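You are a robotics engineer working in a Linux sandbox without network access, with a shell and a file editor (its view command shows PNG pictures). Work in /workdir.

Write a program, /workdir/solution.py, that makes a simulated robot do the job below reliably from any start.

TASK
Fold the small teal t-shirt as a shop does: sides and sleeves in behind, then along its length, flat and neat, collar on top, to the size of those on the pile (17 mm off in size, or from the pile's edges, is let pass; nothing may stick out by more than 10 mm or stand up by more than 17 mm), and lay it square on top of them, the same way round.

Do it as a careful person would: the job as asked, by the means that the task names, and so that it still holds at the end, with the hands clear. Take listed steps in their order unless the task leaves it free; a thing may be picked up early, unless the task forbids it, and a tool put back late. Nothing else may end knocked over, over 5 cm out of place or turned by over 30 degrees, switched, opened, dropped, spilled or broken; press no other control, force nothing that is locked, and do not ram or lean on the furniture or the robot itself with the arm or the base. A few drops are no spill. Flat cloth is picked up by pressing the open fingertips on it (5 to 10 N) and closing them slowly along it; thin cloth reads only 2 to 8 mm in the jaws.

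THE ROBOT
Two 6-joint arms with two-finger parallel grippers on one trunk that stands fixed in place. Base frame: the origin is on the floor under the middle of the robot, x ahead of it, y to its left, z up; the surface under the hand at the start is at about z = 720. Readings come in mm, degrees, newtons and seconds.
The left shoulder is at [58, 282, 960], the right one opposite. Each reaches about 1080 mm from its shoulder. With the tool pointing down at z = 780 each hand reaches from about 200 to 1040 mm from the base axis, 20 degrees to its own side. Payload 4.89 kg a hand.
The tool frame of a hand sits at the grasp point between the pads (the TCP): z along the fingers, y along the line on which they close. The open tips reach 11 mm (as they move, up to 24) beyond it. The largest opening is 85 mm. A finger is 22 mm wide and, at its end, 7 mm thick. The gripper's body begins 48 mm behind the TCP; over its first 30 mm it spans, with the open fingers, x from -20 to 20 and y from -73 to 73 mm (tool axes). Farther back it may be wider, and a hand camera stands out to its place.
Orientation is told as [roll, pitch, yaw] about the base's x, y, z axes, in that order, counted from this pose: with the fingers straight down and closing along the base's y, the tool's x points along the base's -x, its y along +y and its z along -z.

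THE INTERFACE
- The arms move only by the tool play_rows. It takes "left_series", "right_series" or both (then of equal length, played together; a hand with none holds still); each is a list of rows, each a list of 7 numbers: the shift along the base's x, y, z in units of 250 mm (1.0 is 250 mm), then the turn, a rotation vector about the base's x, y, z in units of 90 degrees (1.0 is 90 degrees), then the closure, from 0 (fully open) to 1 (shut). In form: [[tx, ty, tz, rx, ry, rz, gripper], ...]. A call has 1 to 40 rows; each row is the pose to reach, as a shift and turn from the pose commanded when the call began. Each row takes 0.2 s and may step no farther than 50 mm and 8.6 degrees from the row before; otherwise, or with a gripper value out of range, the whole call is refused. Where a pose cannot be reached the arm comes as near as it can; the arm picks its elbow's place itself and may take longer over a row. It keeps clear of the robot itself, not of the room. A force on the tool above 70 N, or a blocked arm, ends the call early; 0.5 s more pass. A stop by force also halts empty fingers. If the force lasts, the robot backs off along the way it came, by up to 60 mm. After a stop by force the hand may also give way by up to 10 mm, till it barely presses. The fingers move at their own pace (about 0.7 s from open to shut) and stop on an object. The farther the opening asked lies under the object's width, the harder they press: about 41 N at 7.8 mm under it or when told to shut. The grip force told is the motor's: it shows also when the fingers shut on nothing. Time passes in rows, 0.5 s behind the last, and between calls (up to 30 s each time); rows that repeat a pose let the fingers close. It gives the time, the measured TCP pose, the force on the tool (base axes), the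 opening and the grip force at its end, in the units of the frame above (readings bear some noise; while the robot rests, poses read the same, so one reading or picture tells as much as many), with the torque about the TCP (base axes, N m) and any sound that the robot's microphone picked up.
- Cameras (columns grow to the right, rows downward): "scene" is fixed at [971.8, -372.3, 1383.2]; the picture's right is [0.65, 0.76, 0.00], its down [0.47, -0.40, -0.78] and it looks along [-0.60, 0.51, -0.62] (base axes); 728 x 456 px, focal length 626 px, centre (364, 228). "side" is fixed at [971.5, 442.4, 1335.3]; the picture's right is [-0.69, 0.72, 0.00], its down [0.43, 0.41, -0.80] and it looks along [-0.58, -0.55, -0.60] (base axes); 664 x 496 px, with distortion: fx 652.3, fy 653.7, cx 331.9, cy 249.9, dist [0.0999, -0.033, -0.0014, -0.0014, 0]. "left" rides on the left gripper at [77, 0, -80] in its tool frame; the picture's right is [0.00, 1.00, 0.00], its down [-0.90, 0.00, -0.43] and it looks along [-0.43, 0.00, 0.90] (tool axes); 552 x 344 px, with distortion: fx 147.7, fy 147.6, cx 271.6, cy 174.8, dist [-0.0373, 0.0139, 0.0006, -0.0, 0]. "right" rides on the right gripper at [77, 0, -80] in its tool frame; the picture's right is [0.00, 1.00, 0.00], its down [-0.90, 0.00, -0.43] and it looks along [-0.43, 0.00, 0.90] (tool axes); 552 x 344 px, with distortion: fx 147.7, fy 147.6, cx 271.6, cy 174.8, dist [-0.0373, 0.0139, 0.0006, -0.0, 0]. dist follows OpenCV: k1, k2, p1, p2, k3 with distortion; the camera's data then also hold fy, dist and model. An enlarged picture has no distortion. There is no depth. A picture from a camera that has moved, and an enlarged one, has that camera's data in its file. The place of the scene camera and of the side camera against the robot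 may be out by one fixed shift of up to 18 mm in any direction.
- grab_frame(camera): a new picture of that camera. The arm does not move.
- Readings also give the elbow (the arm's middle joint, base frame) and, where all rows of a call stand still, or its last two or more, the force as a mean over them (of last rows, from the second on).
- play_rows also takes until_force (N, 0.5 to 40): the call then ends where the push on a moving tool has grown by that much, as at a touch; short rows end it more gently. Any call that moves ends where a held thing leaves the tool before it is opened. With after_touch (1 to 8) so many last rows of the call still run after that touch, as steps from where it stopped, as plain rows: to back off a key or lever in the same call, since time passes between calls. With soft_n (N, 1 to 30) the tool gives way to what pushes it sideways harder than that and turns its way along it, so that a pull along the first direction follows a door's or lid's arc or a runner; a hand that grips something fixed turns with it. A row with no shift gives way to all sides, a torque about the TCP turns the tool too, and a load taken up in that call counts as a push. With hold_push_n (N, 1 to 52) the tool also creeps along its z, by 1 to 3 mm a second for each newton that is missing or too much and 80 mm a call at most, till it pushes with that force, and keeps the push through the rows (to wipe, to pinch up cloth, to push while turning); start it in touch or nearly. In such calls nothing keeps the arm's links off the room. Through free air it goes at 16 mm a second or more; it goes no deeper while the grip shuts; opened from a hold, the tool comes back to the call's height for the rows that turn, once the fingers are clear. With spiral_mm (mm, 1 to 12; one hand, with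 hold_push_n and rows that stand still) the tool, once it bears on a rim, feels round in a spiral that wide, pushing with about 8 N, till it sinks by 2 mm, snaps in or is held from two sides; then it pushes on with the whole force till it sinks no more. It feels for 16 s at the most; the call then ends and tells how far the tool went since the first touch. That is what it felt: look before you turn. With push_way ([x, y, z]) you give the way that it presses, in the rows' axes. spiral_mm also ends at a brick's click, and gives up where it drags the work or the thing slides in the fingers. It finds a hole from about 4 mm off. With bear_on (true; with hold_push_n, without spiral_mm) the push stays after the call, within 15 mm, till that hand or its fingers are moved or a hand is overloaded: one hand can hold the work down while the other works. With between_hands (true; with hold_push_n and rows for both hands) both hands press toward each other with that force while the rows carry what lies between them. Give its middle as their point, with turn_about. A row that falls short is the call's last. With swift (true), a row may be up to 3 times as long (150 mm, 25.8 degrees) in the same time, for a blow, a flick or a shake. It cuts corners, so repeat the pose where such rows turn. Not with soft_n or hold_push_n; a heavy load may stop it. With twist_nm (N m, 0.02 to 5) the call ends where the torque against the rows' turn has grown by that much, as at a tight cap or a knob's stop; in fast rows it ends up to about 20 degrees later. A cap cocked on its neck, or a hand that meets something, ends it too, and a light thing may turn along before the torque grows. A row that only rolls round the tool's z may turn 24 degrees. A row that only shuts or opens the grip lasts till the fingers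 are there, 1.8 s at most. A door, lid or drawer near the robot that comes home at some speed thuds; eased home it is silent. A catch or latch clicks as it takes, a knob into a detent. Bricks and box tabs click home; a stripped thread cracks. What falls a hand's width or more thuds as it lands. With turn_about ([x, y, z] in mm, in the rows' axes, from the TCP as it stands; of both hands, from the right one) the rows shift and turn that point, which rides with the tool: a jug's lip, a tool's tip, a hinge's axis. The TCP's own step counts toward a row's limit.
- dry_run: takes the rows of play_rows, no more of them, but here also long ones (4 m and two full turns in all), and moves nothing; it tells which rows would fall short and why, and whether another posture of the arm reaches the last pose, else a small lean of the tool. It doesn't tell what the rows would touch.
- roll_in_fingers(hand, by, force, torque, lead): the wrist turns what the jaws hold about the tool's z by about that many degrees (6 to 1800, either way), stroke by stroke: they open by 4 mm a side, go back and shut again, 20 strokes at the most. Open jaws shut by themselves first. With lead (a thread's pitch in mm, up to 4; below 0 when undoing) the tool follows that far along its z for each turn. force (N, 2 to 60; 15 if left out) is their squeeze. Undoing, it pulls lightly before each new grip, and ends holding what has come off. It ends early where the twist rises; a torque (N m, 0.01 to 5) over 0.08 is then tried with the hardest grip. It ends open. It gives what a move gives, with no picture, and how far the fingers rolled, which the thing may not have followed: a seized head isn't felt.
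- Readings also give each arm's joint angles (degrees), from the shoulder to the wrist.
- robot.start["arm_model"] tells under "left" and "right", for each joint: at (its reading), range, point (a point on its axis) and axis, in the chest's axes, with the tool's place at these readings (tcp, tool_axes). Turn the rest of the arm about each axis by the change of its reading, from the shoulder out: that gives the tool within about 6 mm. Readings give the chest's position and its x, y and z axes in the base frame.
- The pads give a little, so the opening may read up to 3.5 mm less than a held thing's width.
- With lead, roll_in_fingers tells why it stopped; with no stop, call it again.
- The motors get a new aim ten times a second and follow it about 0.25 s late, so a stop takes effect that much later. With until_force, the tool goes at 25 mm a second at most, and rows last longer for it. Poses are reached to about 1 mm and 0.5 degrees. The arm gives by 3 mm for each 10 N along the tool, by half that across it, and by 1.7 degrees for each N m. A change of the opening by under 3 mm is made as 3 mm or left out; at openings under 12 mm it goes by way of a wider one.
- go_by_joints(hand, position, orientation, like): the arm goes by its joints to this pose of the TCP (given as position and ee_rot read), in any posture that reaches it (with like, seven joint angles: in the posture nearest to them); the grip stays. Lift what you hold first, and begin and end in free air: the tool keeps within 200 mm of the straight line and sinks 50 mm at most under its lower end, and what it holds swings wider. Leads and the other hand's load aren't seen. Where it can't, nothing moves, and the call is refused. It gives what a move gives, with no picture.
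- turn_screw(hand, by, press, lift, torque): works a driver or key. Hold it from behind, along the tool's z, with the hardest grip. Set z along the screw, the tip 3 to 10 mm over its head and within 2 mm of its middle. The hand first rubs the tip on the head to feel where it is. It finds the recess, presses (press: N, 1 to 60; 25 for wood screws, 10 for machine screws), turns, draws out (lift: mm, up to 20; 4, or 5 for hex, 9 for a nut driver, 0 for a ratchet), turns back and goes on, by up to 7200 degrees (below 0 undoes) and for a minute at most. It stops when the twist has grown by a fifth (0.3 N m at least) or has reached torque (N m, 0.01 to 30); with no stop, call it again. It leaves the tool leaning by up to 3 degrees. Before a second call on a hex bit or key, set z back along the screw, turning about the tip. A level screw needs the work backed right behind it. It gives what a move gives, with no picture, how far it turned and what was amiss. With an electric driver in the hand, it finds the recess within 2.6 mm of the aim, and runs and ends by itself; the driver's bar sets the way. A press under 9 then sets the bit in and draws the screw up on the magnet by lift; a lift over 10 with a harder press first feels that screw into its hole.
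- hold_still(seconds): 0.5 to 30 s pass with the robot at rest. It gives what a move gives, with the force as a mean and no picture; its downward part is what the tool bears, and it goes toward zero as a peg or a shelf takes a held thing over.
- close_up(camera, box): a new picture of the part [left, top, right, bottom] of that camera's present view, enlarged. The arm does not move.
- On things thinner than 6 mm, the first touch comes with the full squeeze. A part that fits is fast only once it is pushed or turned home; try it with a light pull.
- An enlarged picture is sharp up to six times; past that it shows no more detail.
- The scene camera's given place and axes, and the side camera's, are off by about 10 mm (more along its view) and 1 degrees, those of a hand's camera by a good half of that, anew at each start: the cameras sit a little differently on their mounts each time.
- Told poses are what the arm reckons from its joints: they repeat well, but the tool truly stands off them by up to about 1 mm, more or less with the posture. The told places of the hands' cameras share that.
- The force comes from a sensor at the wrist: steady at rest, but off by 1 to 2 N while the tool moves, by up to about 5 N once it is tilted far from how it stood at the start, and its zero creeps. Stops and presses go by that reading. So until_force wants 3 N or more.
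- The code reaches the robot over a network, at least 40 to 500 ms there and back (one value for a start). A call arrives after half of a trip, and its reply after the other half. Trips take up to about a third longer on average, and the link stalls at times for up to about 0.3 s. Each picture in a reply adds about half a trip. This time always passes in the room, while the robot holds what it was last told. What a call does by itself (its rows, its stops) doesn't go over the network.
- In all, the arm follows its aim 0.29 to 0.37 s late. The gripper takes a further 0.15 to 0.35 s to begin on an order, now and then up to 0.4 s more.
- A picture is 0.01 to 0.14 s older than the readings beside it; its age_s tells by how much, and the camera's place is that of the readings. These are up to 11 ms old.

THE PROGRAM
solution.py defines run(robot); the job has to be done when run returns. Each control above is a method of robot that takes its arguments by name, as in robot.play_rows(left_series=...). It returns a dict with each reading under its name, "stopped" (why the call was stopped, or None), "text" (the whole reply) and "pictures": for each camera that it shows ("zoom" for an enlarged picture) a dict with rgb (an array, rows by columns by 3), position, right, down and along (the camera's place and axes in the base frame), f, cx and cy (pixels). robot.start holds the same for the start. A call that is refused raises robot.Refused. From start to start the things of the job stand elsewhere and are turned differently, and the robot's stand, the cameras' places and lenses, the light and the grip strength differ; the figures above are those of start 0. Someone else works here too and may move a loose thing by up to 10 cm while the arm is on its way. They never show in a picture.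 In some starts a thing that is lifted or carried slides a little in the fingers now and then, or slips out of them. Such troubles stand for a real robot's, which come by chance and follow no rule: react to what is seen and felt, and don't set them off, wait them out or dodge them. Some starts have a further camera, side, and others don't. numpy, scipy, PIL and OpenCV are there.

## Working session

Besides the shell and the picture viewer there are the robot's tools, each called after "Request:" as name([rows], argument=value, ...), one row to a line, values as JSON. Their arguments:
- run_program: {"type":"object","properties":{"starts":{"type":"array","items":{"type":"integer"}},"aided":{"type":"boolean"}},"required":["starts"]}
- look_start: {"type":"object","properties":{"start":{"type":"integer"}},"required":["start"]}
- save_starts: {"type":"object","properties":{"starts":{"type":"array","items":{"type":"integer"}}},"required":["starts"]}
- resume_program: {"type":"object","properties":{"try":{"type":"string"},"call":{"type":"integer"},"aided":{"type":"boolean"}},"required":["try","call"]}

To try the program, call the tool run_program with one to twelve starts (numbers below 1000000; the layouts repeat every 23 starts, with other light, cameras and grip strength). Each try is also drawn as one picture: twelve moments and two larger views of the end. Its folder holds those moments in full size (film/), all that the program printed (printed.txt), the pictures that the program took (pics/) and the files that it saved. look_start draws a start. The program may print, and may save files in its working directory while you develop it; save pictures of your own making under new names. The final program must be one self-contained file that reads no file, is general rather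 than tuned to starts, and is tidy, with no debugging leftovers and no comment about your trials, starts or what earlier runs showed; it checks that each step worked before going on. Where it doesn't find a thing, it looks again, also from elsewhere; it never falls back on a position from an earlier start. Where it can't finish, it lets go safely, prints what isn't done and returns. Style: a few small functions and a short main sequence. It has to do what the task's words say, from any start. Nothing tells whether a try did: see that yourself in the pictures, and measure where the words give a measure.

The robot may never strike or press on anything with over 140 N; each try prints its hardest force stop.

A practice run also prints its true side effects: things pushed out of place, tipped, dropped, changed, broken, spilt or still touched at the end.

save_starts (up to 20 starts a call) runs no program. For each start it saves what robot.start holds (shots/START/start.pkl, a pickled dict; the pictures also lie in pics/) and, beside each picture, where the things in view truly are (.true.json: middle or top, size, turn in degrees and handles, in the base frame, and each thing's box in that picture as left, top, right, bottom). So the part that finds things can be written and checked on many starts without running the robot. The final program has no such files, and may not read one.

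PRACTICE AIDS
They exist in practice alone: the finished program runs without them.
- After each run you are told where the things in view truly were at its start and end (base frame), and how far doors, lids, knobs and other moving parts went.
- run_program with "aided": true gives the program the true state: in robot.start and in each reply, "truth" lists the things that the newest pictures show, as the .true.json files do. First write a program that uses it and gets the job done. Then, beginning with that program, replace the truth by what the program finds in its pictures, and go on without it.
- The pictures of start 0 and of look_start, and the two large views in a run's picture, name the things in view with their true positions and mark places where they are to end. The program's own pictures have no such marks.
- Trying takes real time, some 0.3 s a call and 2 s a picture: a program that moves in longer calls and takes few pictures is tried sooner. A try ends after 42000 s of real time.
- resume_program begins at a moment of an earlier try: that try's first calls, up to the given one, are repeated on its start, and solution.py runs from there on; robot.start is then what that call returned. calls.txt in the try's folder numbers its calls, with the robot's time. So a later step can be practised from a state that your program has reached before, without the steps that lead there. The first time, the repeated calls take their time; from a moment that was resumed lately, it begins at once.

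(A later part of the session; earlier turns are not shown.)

```bash
cd /workdir; ls; ls dev
```

```text
__pycache__
dev
pics
runs
shots
solution.py
start0
arm.py
cal.py
cal2.py
chain.py
cmpm.py
col.pkl
col.py
cr.py
ct.py
e1.py
e2.py
e3.py
e4.py
end.py
exp.py
fin.py
fl.py
hc.py
hm.py
lay.py
lg.sh
lib0.py
lib1.py
lib2.py
lk.py
m1.py
m2.py
m3.py
m4.py
m5.py
m6.py
m7.py
m_left0.png
m_left1.png
m_right0.png
m_right1.png
m_scene0.png
m_scene1.png
mk.py
mk.sh
mock.py
mock2.py
mockall.sh
mont.py
ov.py
p_act.py
p_act_014.py
p_act_016.py
p_act_017.py
p_act_018.py
p_act_019.py
p_act_020.py
p_act_022.py
p_act_023.py
p_base.py
p_base_016.py
p_base_017.py
p_base_018.py
p_base_019.py
p_base_020.py
p_base_022.py
p_base_023.py
ph.py
pk.py
pr.py
r2.py
r3.py
r4.py
r5.py
sh.py
sl.py
st.py
stg.py
strips.py
sv.py
t1.py
t2.py
t3.py
t4.py
t5.py
t6.py
t7.py
tail.py
tail_018.py
tail_019.py
tail_020.py
tail_022.py
tail_023.py
th.py
tr.py
v.png
v2.png
variants.py
vis.py
x0.py
z.py
```

```bash
cd /workdir/dev; cat p_base.py
```

```text
"""Folds the teal t-shirt as a shop does and lays it on the pile.

All places are in a table frame: x runs from the table's front edge inward, y to the left
along that edge from the middle of the free lane, z up from the table top (mm, degrees).
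A hand pose is [x, y, z of the shut fingertips, yaw, lean toward x, lean toward y, jaw gap].
"""
from collections import namedtuple
from itertools import combinations, product, starmap

import cv2
import numpy as np
from scipy.interpolate import interp1d
from scipy.optimize import least_squares
from scipy.spatial.transform import Rotation

HANDS = ('left', 'right')
SIDE = {'left': 1, 'right': -1}
OTHER = {'left': 'right', 'right': 'left'}
TABLE_Z = 720.0
FINGER = 24.0                       # shut fingertips beyond the TCP
OPEN = 85.0
SPAN = 490.0                        # the shirt from sleeve to sleeve
AREA = 126000.0                     # its body covers at least so much when it lies without pleats
WALL_GAP = 75.0                     # between the table's right end and the wall
RIM = 13.0                          # a folded shirt's outline lies so far under its top
NUDGE = 42.0                        # the pile may be slid by so much
TOLERANCE = 17.0
AHEAD, LEFT = np.array([1.0, 0.0]), np.array([0.0, 1.0])

Box = namedtuple('Box', 'centre axis length width')
# A point of the cloth's edge, the way out of the cloth there, a yaw to stay near, and the fingers' lean.
Grip = namedtuple('Grip', 'edge outward yaw lean', defaults=[np.zeros(2)])
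# How far inside the edge the inner finger lands, the jaw gap, the tilt that lowers the outer finger, the push,
# and the shove inward that makes up for the way the closing finger drags the cloth.
Bite = namedtuple('Bite', 'depth gap tilt force shove', defaults=[0])
# On the crease: the fingers' sideways lean, their forward lean at the end of the lay,
# their distance from the shirt's middle, and that from the line between the hands.
Hold = namedtuple('Hold', 'slant pitch across skew', defaults=[0])
HEAP = Bite(22.5, 45, 0, 7)
LOOSE_SLEEVE = Bite(28, 40, 0, 7)
HEM = Bite(20, 32, 5, 7)
SIDE_EDGE = Bite(19, 32, 2, 7, 14)
SLEEVE = Bite(21, 32, 3, 7, 10)
STRIP = Bite(23, 35, 7, 9, 13)
CREASE = Bite(33, 41, 9, 10)


class Failed(Exception):
    """A step did not work and cannot be made good."""


class Mishap(Failed):
    """A step went wrong in a way that a fresh start may mend."""


# ---------------------------------------------------------------- geometry

def unit(v):
    return np.asarray(v, float) / max(np.linalg.norm(v), 1e-9)


def perp(v):
    return np.array([-v[1], v[0]])


def heading(v):
    return np.degrees(np.arctan2(v[1], v[0]))


def toward(angle):
    return np.array([np.cos(np.radians(angle)), np.sin(np.radians(angle))])


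def clearance(box, point):
    offset = point - box.centre
    return np.hypot(max(0, abs(offset @ box.axis) - box.length / 2), max(0, abs(offset @ perp(box.axis)) - box.width / 2))


def extreme(points, way):
    if not len(points):
        raise Mishap('the cloth does not lie where it should')
    return points[np.argmax(points @ way)]


def pose(xy, z, yaw=0.0, lean=(0, 0), gap=0.0):
    return np.array([xy[0], xy[1], z, yaw, lean[0], lean[1], gap], float)


def jaw_yaw(axis, near):
    """The yaw nearest to `near` at which the jaws close along `axis`."""
    return (heading(axis) - near) % 180 - 90 + near


def attitude(turn):
    """The yaw and lean of a turn."""
    axes = turn.as_matrix()
    lean = -unit(axes[:2, 2]) * np.degrees(np.arccos(min(1, axes[2, 2])))
    return (Rotation.from_rotvec([-lean[1], lean[0], 0], degrees=True) * turn).as_rotvec(degrees=True)[2], lean


def tool_pose(poses):
    """TCP positions and turns of hand poses."""
    turn = (Rotation.from_rotvec(poses[:, [5, 4, 4]] * [1, -1, 0], degrees=True)
            * Rotation.from_rotvec(poses[:, [3, 3, 3]] * [0, 0, 1], degrees=True))
    axes = turn.as_matrix()
    tcp = poses[:, :3] + FINGER * axes[:, :, 2]
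    tcp[:, 2] += 9 * np.abs(axes[:, 2, 0])
    return tcp, turn


# ---------------------------------------------------------------- arms

class Arms:
    """Moves both hands and takes their pictures, in the table frame."""

    def __init__(self, robot):
        self.robot, self.reading = robot, robot.start
        self.mount = {hand: np.zeros(6) for hand in HANDS}
        self.at = {hand: pose((0, 0), 0, gap=OPEN) for hand in HANDS}
        self.origin, self.turn = np.array([0, 0, TABLE_Z]), Rotation.identity()
        self.wall = np.array([-50, -2000])      # the corner at which the wall on the right begins
        self.last_view = None
        self.shift_frame((0, 0), 0)

    def shift_frame(self, origin, angle):
        self.origin = self.origin + self.turn.apply([*origin, 0])
        self.turn = self.turn * Rotation.from_euler('z', angle, degrees=True)
        self.base = {hand: self.local([60, 420 * SIDE[hand], 960]) for hand in HANDS}
        for hand in HANDS:
            self.resync(hand)

    def local(self, point):
        return self.turn.inv().apply(np.asarray(point) - self.origin)

    def resync(self, hand):
        """Takes the hand's pose from the last reading."""
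        turn = self.turn.inv() * Rotation.from_euler('xyz', self.reading[hand + '_ee_rot'], degrees=True)
        axes = turn.as_matrix()
        tip = self.local(self.reading[hand + '_position']) - FINGER * axes[:, 2]
        self.at[hand] = pose(tip, tip[2] - 9 * abs(axes[2, 0]), *attitude(turn), self.at[hand][6])

    def joints(self, hand, poses):
        """The places of the elbow and the three wrist joints at these poses, and the arm's stretch."""
        tcp, turn = tool_pose(np.atleast_2d(poses))
        back = turn.as_matrix()[:, :, 2]
        third = tcp + 242 * back - self.base[hand]
        plane = (np.arctan2(third[:, 1], third[:, 0])
                 + SIDE[hand] * np.arcsin(np.minimum(1, 134 / np.hypot(third[:, 0], third[:, 1]))))
        ahead, across = np.c_[np.cos(plane), np.sin(plane), 0 * plane], np.c_[-np.sin(plane), np.cos(plane), 0 * plane]
        link = np.cross(across, back)
        second = third - 100 * link / np.linalg.norm(link, axis=1, keepdims=True)
        first = second + 134 * SIDE[hand] * across
        stretch = np.linalg.norm(first, axis=1)
        rise = (np.arctan2(first[:, 2], (first * ahead).sum(1))
                + np.arccos(np.clip((stretch ** 2 + 425 ** 2 - 392 ** 2) / (850 * stretch), -1, 1)))
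        elbow = 425 * (np.cos(rise)[:, None] * ahead + np.outer(np.sin(rise), [0, 0, 1]))
        return np.array([elbow, first, second, third]) + self.base[hand], stretch

    def spare_reach(self, hand, poses):
        return 817 - self.joints(hand, poses)[1]

    def room(self, hand, poses):
        """How far the arm is from the shoulders, the chest and the wall."""
        joints, stretch = self.joints(hand, poses)
        wrist = (joints[1:] - self.local([0, 0, 0])) @ self.turn.as_matrix().T
        arm = np.vstack([np.linspace(joints[0], joints[1], 9), joints[2:]])
        return np.min([stretch - 170, np.linalg.norm((joints[3] - self.base[hand])[:, :2], axis=1) - 170,
                       np.linalg.norm((joints[1:] - self.base[OTHER[hand]])[..., :2], axis=2).min(0) - 300,
                       np.maximum(wrist[..., 0] - 210, np.abs(wrist[..., 1]) - 360).min(0),
                       np.maximum(arm[..., 1] - self.wall[1], self.wall[0] - arm[..., 0]).min(0) - 74], 0)

    def roomy(self, paths):
        """The paths, with the tools' lean changed, for all alike, as little as gives the arms room."""
        changes = np.zeros((33 * 33, 7))
        changes[:, 4:6] = np.mgrid[-48:49:3, -48:49:3].reshape(2, -1).T
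        best = [changes[0] * 0]
        for index in range(25, 201, 25):
            if all(self.room(hand, path[index])[0] > 0 for hand, path in paths.items()):
                best.append(best[0])
                continue
            cost = (changes ** 2 + (changes - best[-1]) ** 2 / 2).sum(1)
            for hand, path in paths.items():
                options = path[index] + changes
                cost += 20 * np.minimum(0, self.room(hand, options)) ** 2 + 1e4 * (np.linalg.norm(options[:, 4:6], axis=1) > 46)
            best.append(changes[np.argmin(cost)])
        change = interp1d(range(0, 201, 25), best, axis=0)(range(201))
        return {hand: self.leaned(hand, path + change) for hand, path in paths.items()}

    def shortfall(self, hand, poses, margin=11):
        """How much reach or room the arm lacks at these poses."""
        return np.max([margin - self.spare_reach(hand, poses), 1 - self.room(hand, poses), np.zeros(len(poses))], 0)

    def leaned(self, hand, poses):
        """The poses, leaning away from the arm as far as reach demands."""
        poses = np.array(poses, float, ndmin=2)
        out = poses[:, :2] - self.base[hand][:2]
        out /= np.linalg.norm(out, axis=1, keepdims=True) + 1e-9
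        steepest = np.interp(poses[:, 2], [0, 220], [45, 72])
        for _ in range(180):
            short = (self.spare_reach(hand, poses) < 10) & ((poses[:, 4:6] * out).sum(1) < steepest)
            if not short.any():
                break
            poses[short, 4:6] += 0.5 * out[short]
        return poses

    def reaches(self, hand, target, lean=35):
        target = self.leaned(hand, target)
        return np.linalg.norm(target[0, 4:6]) <= lean and self.spare_reach(hand, target)[0] > 5

    def plan(self, ways, step):
        """Rows through each hand's waypoints, within the limits of a step."""
        rows = {hand: [self.at[hand]] for hand in ways}
        for leg, limit in enumerate(np.broadcast_to(step, len(next(iter(ways.values()))))):
            fine = self.roomy({hand: np.linspace(rows[hand][-1], way[leg], 201) for hand, way in ways.items()})
            cost = np.full(200, 1e-9)
            for poses in fine.values():
                tcp, turn = tool_pose(poses)
                cost = np.max([cost, np.linalg.norm(np.diff(tcp, axis=0), axis=1) / limit,
                               np.degrees((turn[1:] * turn[:-1].inv()).magnitude()) / 7.6], axis=0)
            total = np.r_[0, np.cumsum(cost)]
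            marks = np.linspace(0, total[-1], int(np.ceil(total[-1])) + 1)[1:]
            for hand, poses in fine.items():
                rows[hand] += list(np.stack([np.interp(marks, total, column) for column in poses.T], 1))
        return {hand: np.array(poses[1:]) for hand, poses in rows.items()}

    def series(self, rows):
        arguments = {}
        for hand, poses in rows.items():
            tcp, turn = tool_pose(np.vstack([self.at[hand], poses]))
            arguments[hand + '_series'] = np.c_[self.turn.apply(tcp[1:] - tcp[0]) / 250,
                                                self.turn.apply((turn[1:] * turn[0].inv()).as_rotvec(degrees=True)) / 90,
                                                np.clip(1 - poses[:, 6] / OPEN, 0, 1)].tolist()
        return arguments

    def can_move(self, ways):
        rows = {hand: poses[:40] for hand, poses in self.plan(ways, 48).items()}
        return 'short' not in self.robot.dry_run(**self.series(rows))['text']

    def move(self, ways, step=48, **options):
        """Moves through the waypoints; False where the move was stopped or fell short."""
        rows = self.plan(ways, step)
        for first in range(0, len(next(iter(rows.values()))), 40):
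            part = {hand: poses[first:first + 40] for hand, poses in rows.items()}
            self.reading = self.robot.play_rows(**self.series(part), **options)
            self.at.update({hand: poses[-1] for hand, poses in part.items()})
            if self.reading['stopped'] or 'short' in self.reading['text']:
                for hand in part:
                    self.resync(hand)
                return False
        return True

    def shifted(self, hand, xy=(0, 0), up=0, gap=None):
        target = self.at[hand] + pose(xy, up)
        target[6] = target[6] if gap is None else gap
        return target

    def raised(self, hand, z):
        return self.shifted(hand, up=max(0, z - self.at[hand][2]))

    def holds(self, hand):
        return 0.4 < self.reading[hand + '_grip_width'] < 20

    def push(self, hand):
        return self.reading[hand + '_force'][2]

    def picture(self, hand):
        """An enlarged picture of the part of a hand camera's view that the fingers leave free."""
        lens = self.robot.start['pictures'][hand]
        box = np.array([-1.03, -1.1, 1.03, 0.19]) * lens['f'] + [lens['cx'], lens['cy']] * 2
        reply = self.robot.close_up(camera=hand, box=[int(max(0, side)) for side in box])
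        return dict(reply['pictures']['zoom'], hand=hand)

    def wide_picture(self, hand):
        return dict(self.robot.grab_frame(camera=hand)['pictures'][hand], hand=hand)

    def camera(self, picture, mount=None):
        """Place and axes (as columns) of a picture's camera, corrected for how it sits on its mount."""
        mount = self.mount[picture['hand']] if mount is None else mount
        axes = self.turn.inv().as_matrix() @ np.c_[picture['right'], picture['down'], picture['along']]
        return (self.local(picture['position']) + axes @ mount[:3],
                axes @ Rotation.from_rotvec(mount[3:], degrees=True).as_matrix())


# ---------------------------------------------------------------- seeing

def top_view(arms, picture, z, centre=(250, 0), half=(480, 640), res=2.0):
    """The picture laid onto the plane at height z: colours (black where unseen) and each pixel's place."""
    grid = np.dstack(np.meshgrid(*[np.arange(c - h, c + h, res) for c, h in zip(centre, half)], indexing='ij'))
    place, axes = arms.camera(picture)
    ray = (np.dstack([grid, np.full(grid.shape[:2], z)]) - place) @ axes
    flat = np.clip(ray[..., :2] / np.maximum(ray[..., 2:], 1), -2.3, 2.3)
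    k1, k2 = picture.get('dist', (0, 0))[:2]
    r2 = (flat ** 2).sum(2, keepdims=True)
    pixel = flat * (1 + k1 * r2 + k2 * r2 ** 2) * picture['f'] + [picture['cx'] - 0.5, picture['cy'] - 0.5]
    rgb = cv2.remap(np.maximum(picture['rgb'], 1), pixel.astype(np.float32), None, cv2.INTER_LINEAR)
    return rgb.astype(np.float32), grid


def seen(rgb, margin=3):
    return cv2.erode((rgb.min(2) >= 1).astype(np.uint8), np.ones((2 * margin + 1,) * 2)) > 0


def channels(rgb):
    return cv2.GaussianBlur(rgb, (0, 0), 0.8).transpose(2, 0, 1)


def is_teal(rgb):
    """Where the picture is teal, allowing for its colour cast and its compressed highlights."""
    red, green, blue = channels(rgb)
    grey = (red > 0.8 * green) & (red < 1.12 * green) & (green > 60) & (green < 210)
    cast = np.median(red[grey] / green[grey]) if grey.sum() > 200 else 0.95
    true_red, true_green = (np.minimum(light, 200) - 55 * np.log(1 - np.clip(light - 200, 0, 53) / 56) for light in (red, green))
    return (true_red < 0.81 * cast * true_green - 2) & (red < 0.93 * cast * green) & (blue > 0.75 * green) & (blue < 1.38 * green)


def blobs(mask):
    """The filled patches of a mask, largest first."""
    mask = cv2.morphologyEx(mask.astype(np.uint8), cv2.MORPH_OPEN, np.ones((3, 3)))
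    contours = cv2.findContours(mask, cv2.RETR_EXTERNAL, cv2.CHAIN_APPROX_SIMPLE)[0]
    return [cv2.drawContours(np.zeros_like(mask), [contour], 0, 1, -1) > 0
            for contour in sorted(contours, key=cv2.contourArea, reverse=True)[:6]]


def shirt_points(arms, picture, z=6, **window):
    """The places, 2 mm apart, that the shirt covers; None where it is not in view."""
    rgb, grid = top_view(arms, picture, z, **window)
    patches = blobs(is_teal(rgb))
    return grid[patches[0]] if patches and patches[0].sum() > 400 else None


def shows_print(arms, picture):
    """Whether the shirt's yellow print faces up."""
    rgb, grid = top_view(arms, picture, 6)
    red, green, blue = channels(rgb)
    shirt = cv2.morphologyEx(blobs(is_teal(rgb))[0].astype(np.uint8), cv2.MORPH_CLOSE, np.ones((41, 41))) > 0
    return ((red > 1.4 * blue) & (green > 1.3 * blue) & shirt & (grid[..., 0] > 10)).sum() > 300


def profile(points, centre, axis, stations):
    """The right and left bound of the points at these stations along an axis."""
    along, across = (points - centre) @ axis, (points - centre) @ perp(axis)
    slices = [across[np.abs(along - station) <= max(3, np.abs(along - station).min())] for station in stations]
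    return np.array([(part.min() - 1, part.max() + 1) for part in slices])


def fit_box(points, axis, band=(0.15, 0.75)):
    """The box whose sides follow those of the points within a band of their length."""
    centre = points.mean(0)
    for _ in range(3):
        along = (points - centre) @ axis
        ends = np.partition(along, (6, -7))[[6, -7]]
        stations = ends[0] + np.linspace(*band, 21) * (ends[1] - ends[0])
        bounds = profile(points, centre, axis, stations)
        middle = bounds.mean(1)
        slope = np.median([(middle[j] - middle[i]) / (stations[j] - stations[i])
                           for i, j in combinations(range(21), 2)])
        offset = np.median(middle - slope * (stations - ends.mean()))
        centre, axis = centre + axis * ends.mean() + perp(axis) * offset, unit(axis + slope * perp(axis))
    return Box(centre, axis, ends[1] - ends[0] + 3, np.median(np.diff(bounds)))


def features(arms, picture):
    """Rays (in the camera's axes), descriptors and directions of a picture's distinct spots."""
    rgb, grid = top_view(arms, picture, 15, (130, 0), (520, 640), 1.6)
    grey = np.clip(np.log(rgb.mean(2) + 12) * 90 - 240, 0, 255).astype(np.uint8)
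    spots, descriptors = cv2.SIFT_create(1000, contrastThreshold=0.01).detectAndCompute(grey, seen(rgb, 7).astype(np.uint8))
    places = grid[0, 0] + (np.array([spot.pt[::-1] for spot in spots]).reshape(-1, 2) - 0.25) * 1.6
    place, axes = arms.camera(picture)
    rays = (np.c_[places, np.full(len(places), 15)] - place) @ axes
    return rays / np.linalg.norm(rays, axis=1, keepdims=True), descriptors, np.radians([spot.angle for spot in spots])


def ray_misses(camera_a, camera_b, rays_a, rays_b):
    """By how many pixels pairs of rays fail to meet."""
    a, b, baseline = rays_a @ camera_a[1].T, rays_b @ camera_b[1].T, camera_b[0] - camera_a[0]
    return 250 * np.cross(a, b) @ baseline / np.sqrt((np.cross(baseline, a) ** 2 + np.cross(baseline, b) ** 2).sum(1))


def calibrate(arms, pictures):
    """Finds how the hand cameras sit on their mounts, so that rays to the same spot meet."""
    found = [(index, features(arms, picture)) for index, picture in enumerate(pictures)]
    pairs = []
    for (i, a), (j, b) in combinations([entry for entry in found if len(entry[1][0]) > 10], 2):
        match = np.array([(best.queryIdx, best.trainIdx) for best, second in cv2.BFMatcher().knnMatch(a[1], b[1], k=2)
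                          if best.distance < 0.8 * second.distance], int).reshape(-1, 2).T
        rays = a[0][match[0]], b[0][match[1]]
        good = ((np.abs(ray_misses(arms.camera(pictures[i]), arms.camera(pictures[j]), *rays)) < 9)
                & (np.cos(a[2][match[0]] - b[2][match[1]]) > 0.95))
        pairs.append((i, j, rays[0][good], rays[1][good]))

    def residuals(mounts, scale):
        cameras = [arms.camera(p, mounts.reshape(2, 6)[HANDS.index(p['hand'])]) for p in pictures]
        miss = np.concatenate([[]] + [ray_misses(cameras[i], cameras[j], a, b) for i, j, a, b in pairs])
        return np.r_[scale * np.sign(miss) * np.sqrt(np.log1p((miss / scale) ** 2)),
                     mounts / np.tile([13, 13, 25, 1.3, 1.3, 1.3], 2)]

    mounts = np.zeros(12)
    for scale in (2, 0.4):
        mounts = least_squares(residuals, mounts, args=(scale,)).x
    arms.mount = dict(zip(HANDS, mounts.reshape(2, 6)))


def find_edge(arms, pictures, heap):
    """The table's front edge, as the straight border of the floor: its point before the heap and its normal's angle."""
    border = []
    for picture in pictures:
        rgb, grid = top_view(arms, picture, 0, heap, (600, 600), 3)
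        red, green, blue = channels(rgb)
        floor = ((red > 1.15 * green) & (red > 1.45 * blue)).astype(np.uint8)
        floor = cv2.morphologyEx(floor, cv2.MORPH_OPEN, np.ones((3, 3))) > 0
        border.append(grid[floor & ~np.roll(floor, -1, 0) & seen(rgb)] + [1.5, 0] - heap)
    border = np.vstack(border)
    votes = {angle: np.convolve(np.histogram(border @ toward(angle), np.arange(-500, -100, 2))[0], [1, 2, 2, 2, 1], 'same')
             for angle in np.arange(-70, 70, 0.5)}
    angle = max(votes, key=lambda key: votes[key].max())
    if votes[angle].max() < 120:
        return None
    return heap + toward(angle) * (2 * votes[angle].argmax() - 499), angle


def pile_points(arms, picture, z):
    """The places and colours of the pile's top shirt: the nearest coloured patch of a shirt's size."""
    rgb, grid = top_view(arms, picture, z)
    colour = cv2.GaussianBlur(rgb, (0, 0), 0.8)
    tint = colour / (colour.sum(2, keepdims=True) + 3)
    vivid = (np.ptp(colour, axis=2) > 0.45 * colour.max(2) + 3) & ~is_teal(rgb) & (grid[..., 0] > 15)
    patches = [patch for patch in blobs(vivid) if 6000 < patch.sum() < 22000]
    if not patches:
        return None
    patch = min(patches, key=lambda patch: abs(grid[patch][:, 1].mean()))
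    top = blobs(patch & (np.linalg.norm(tint - np.median(tint[patch], 0), axis=2) < 0.085))[0]
    if not seen(rgb)[top].all():
        return None
    return grid[top], top, rgb


def pile_box(points, top, rgb):
    """The pile's box, its axis toward the end that shows the collar's seams."""
    corners = cv2.boxPoints(cv2.minAreaRect(points.astype(np.float32)))
    axis = unit(max(corners[1] - corners[0], corners[2] - corners[1], key=np.linalg.norm))
    shade = np.log(cv2.GaussianBlur(rgb.sum(2), (0, 0), 1) + 9)
    seams = np.abs(shade - cv2.GaussianBlur(shade, (0, 0), 3))[top]
    inner = (cv2.erode(top.astype(np.uint8), np.ones((13, 13))) > 0)[top]
    along, across = (points - points.mean(0)) @ axis, (points - points.mean(0)) @ perp(axis)
    score = [seams[inner & (way * along > 30) & (np.abs(across) < 55)].mean() for way in (1, -1)]
    box = fit_box(points, axis if score[0] > score[1] else -axis)
    return box._replace(length=box.length + 5, width=box.width + 8)     # the rounded rim lies in shade


def left_bound(arms, pictures, beyond):
    """Where, left of `beyond`, other things begin on the table; they show as sharp edges in several pictures."""
    cluttered = 0
    for picture in pictures:
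        rgb, grid = top_view(arms, picture, 10, (250, 0), (225, 600))
        shade = np.log(cv2.GaussianBlur(rgb.sum(2), (0, 0), 1) + 30)
        sharp = (np.hypot(*np.gradient(shade)) > 0.09) & seen(rgb, 5)
        cluttered = cluttered + cv2.dilate(sharp.astype(np.uint8), np.ones((5, 5)))
    taken = grid[0, :, 1][(cluttered >= 2).sum(0) > 20]
    return taken[taken > beyond].min(initial=600) + 6


def table_end(arms, pictures, beyond):
    """Where, right of `beyond`, the table ends: the strongest straight step in shade that the pictures share."""
    steps = 0
    for picture in pictures:
        rgb, grid = top_view(arms, picture, 0, (250, beyond - 200), (230, 200))
        step = np.diff(np.log(cv2.GaussianBlur(rgb, (0, 0), 1.5) + 20), axis=1) * seen(rgb, 7)[:, 1:, None]
        steps = steps + np.abs(np.clip(step, -0.03, 0.03).mean(0)).sum(1)
    return grid[0, np.argmax(steps), 1]
```

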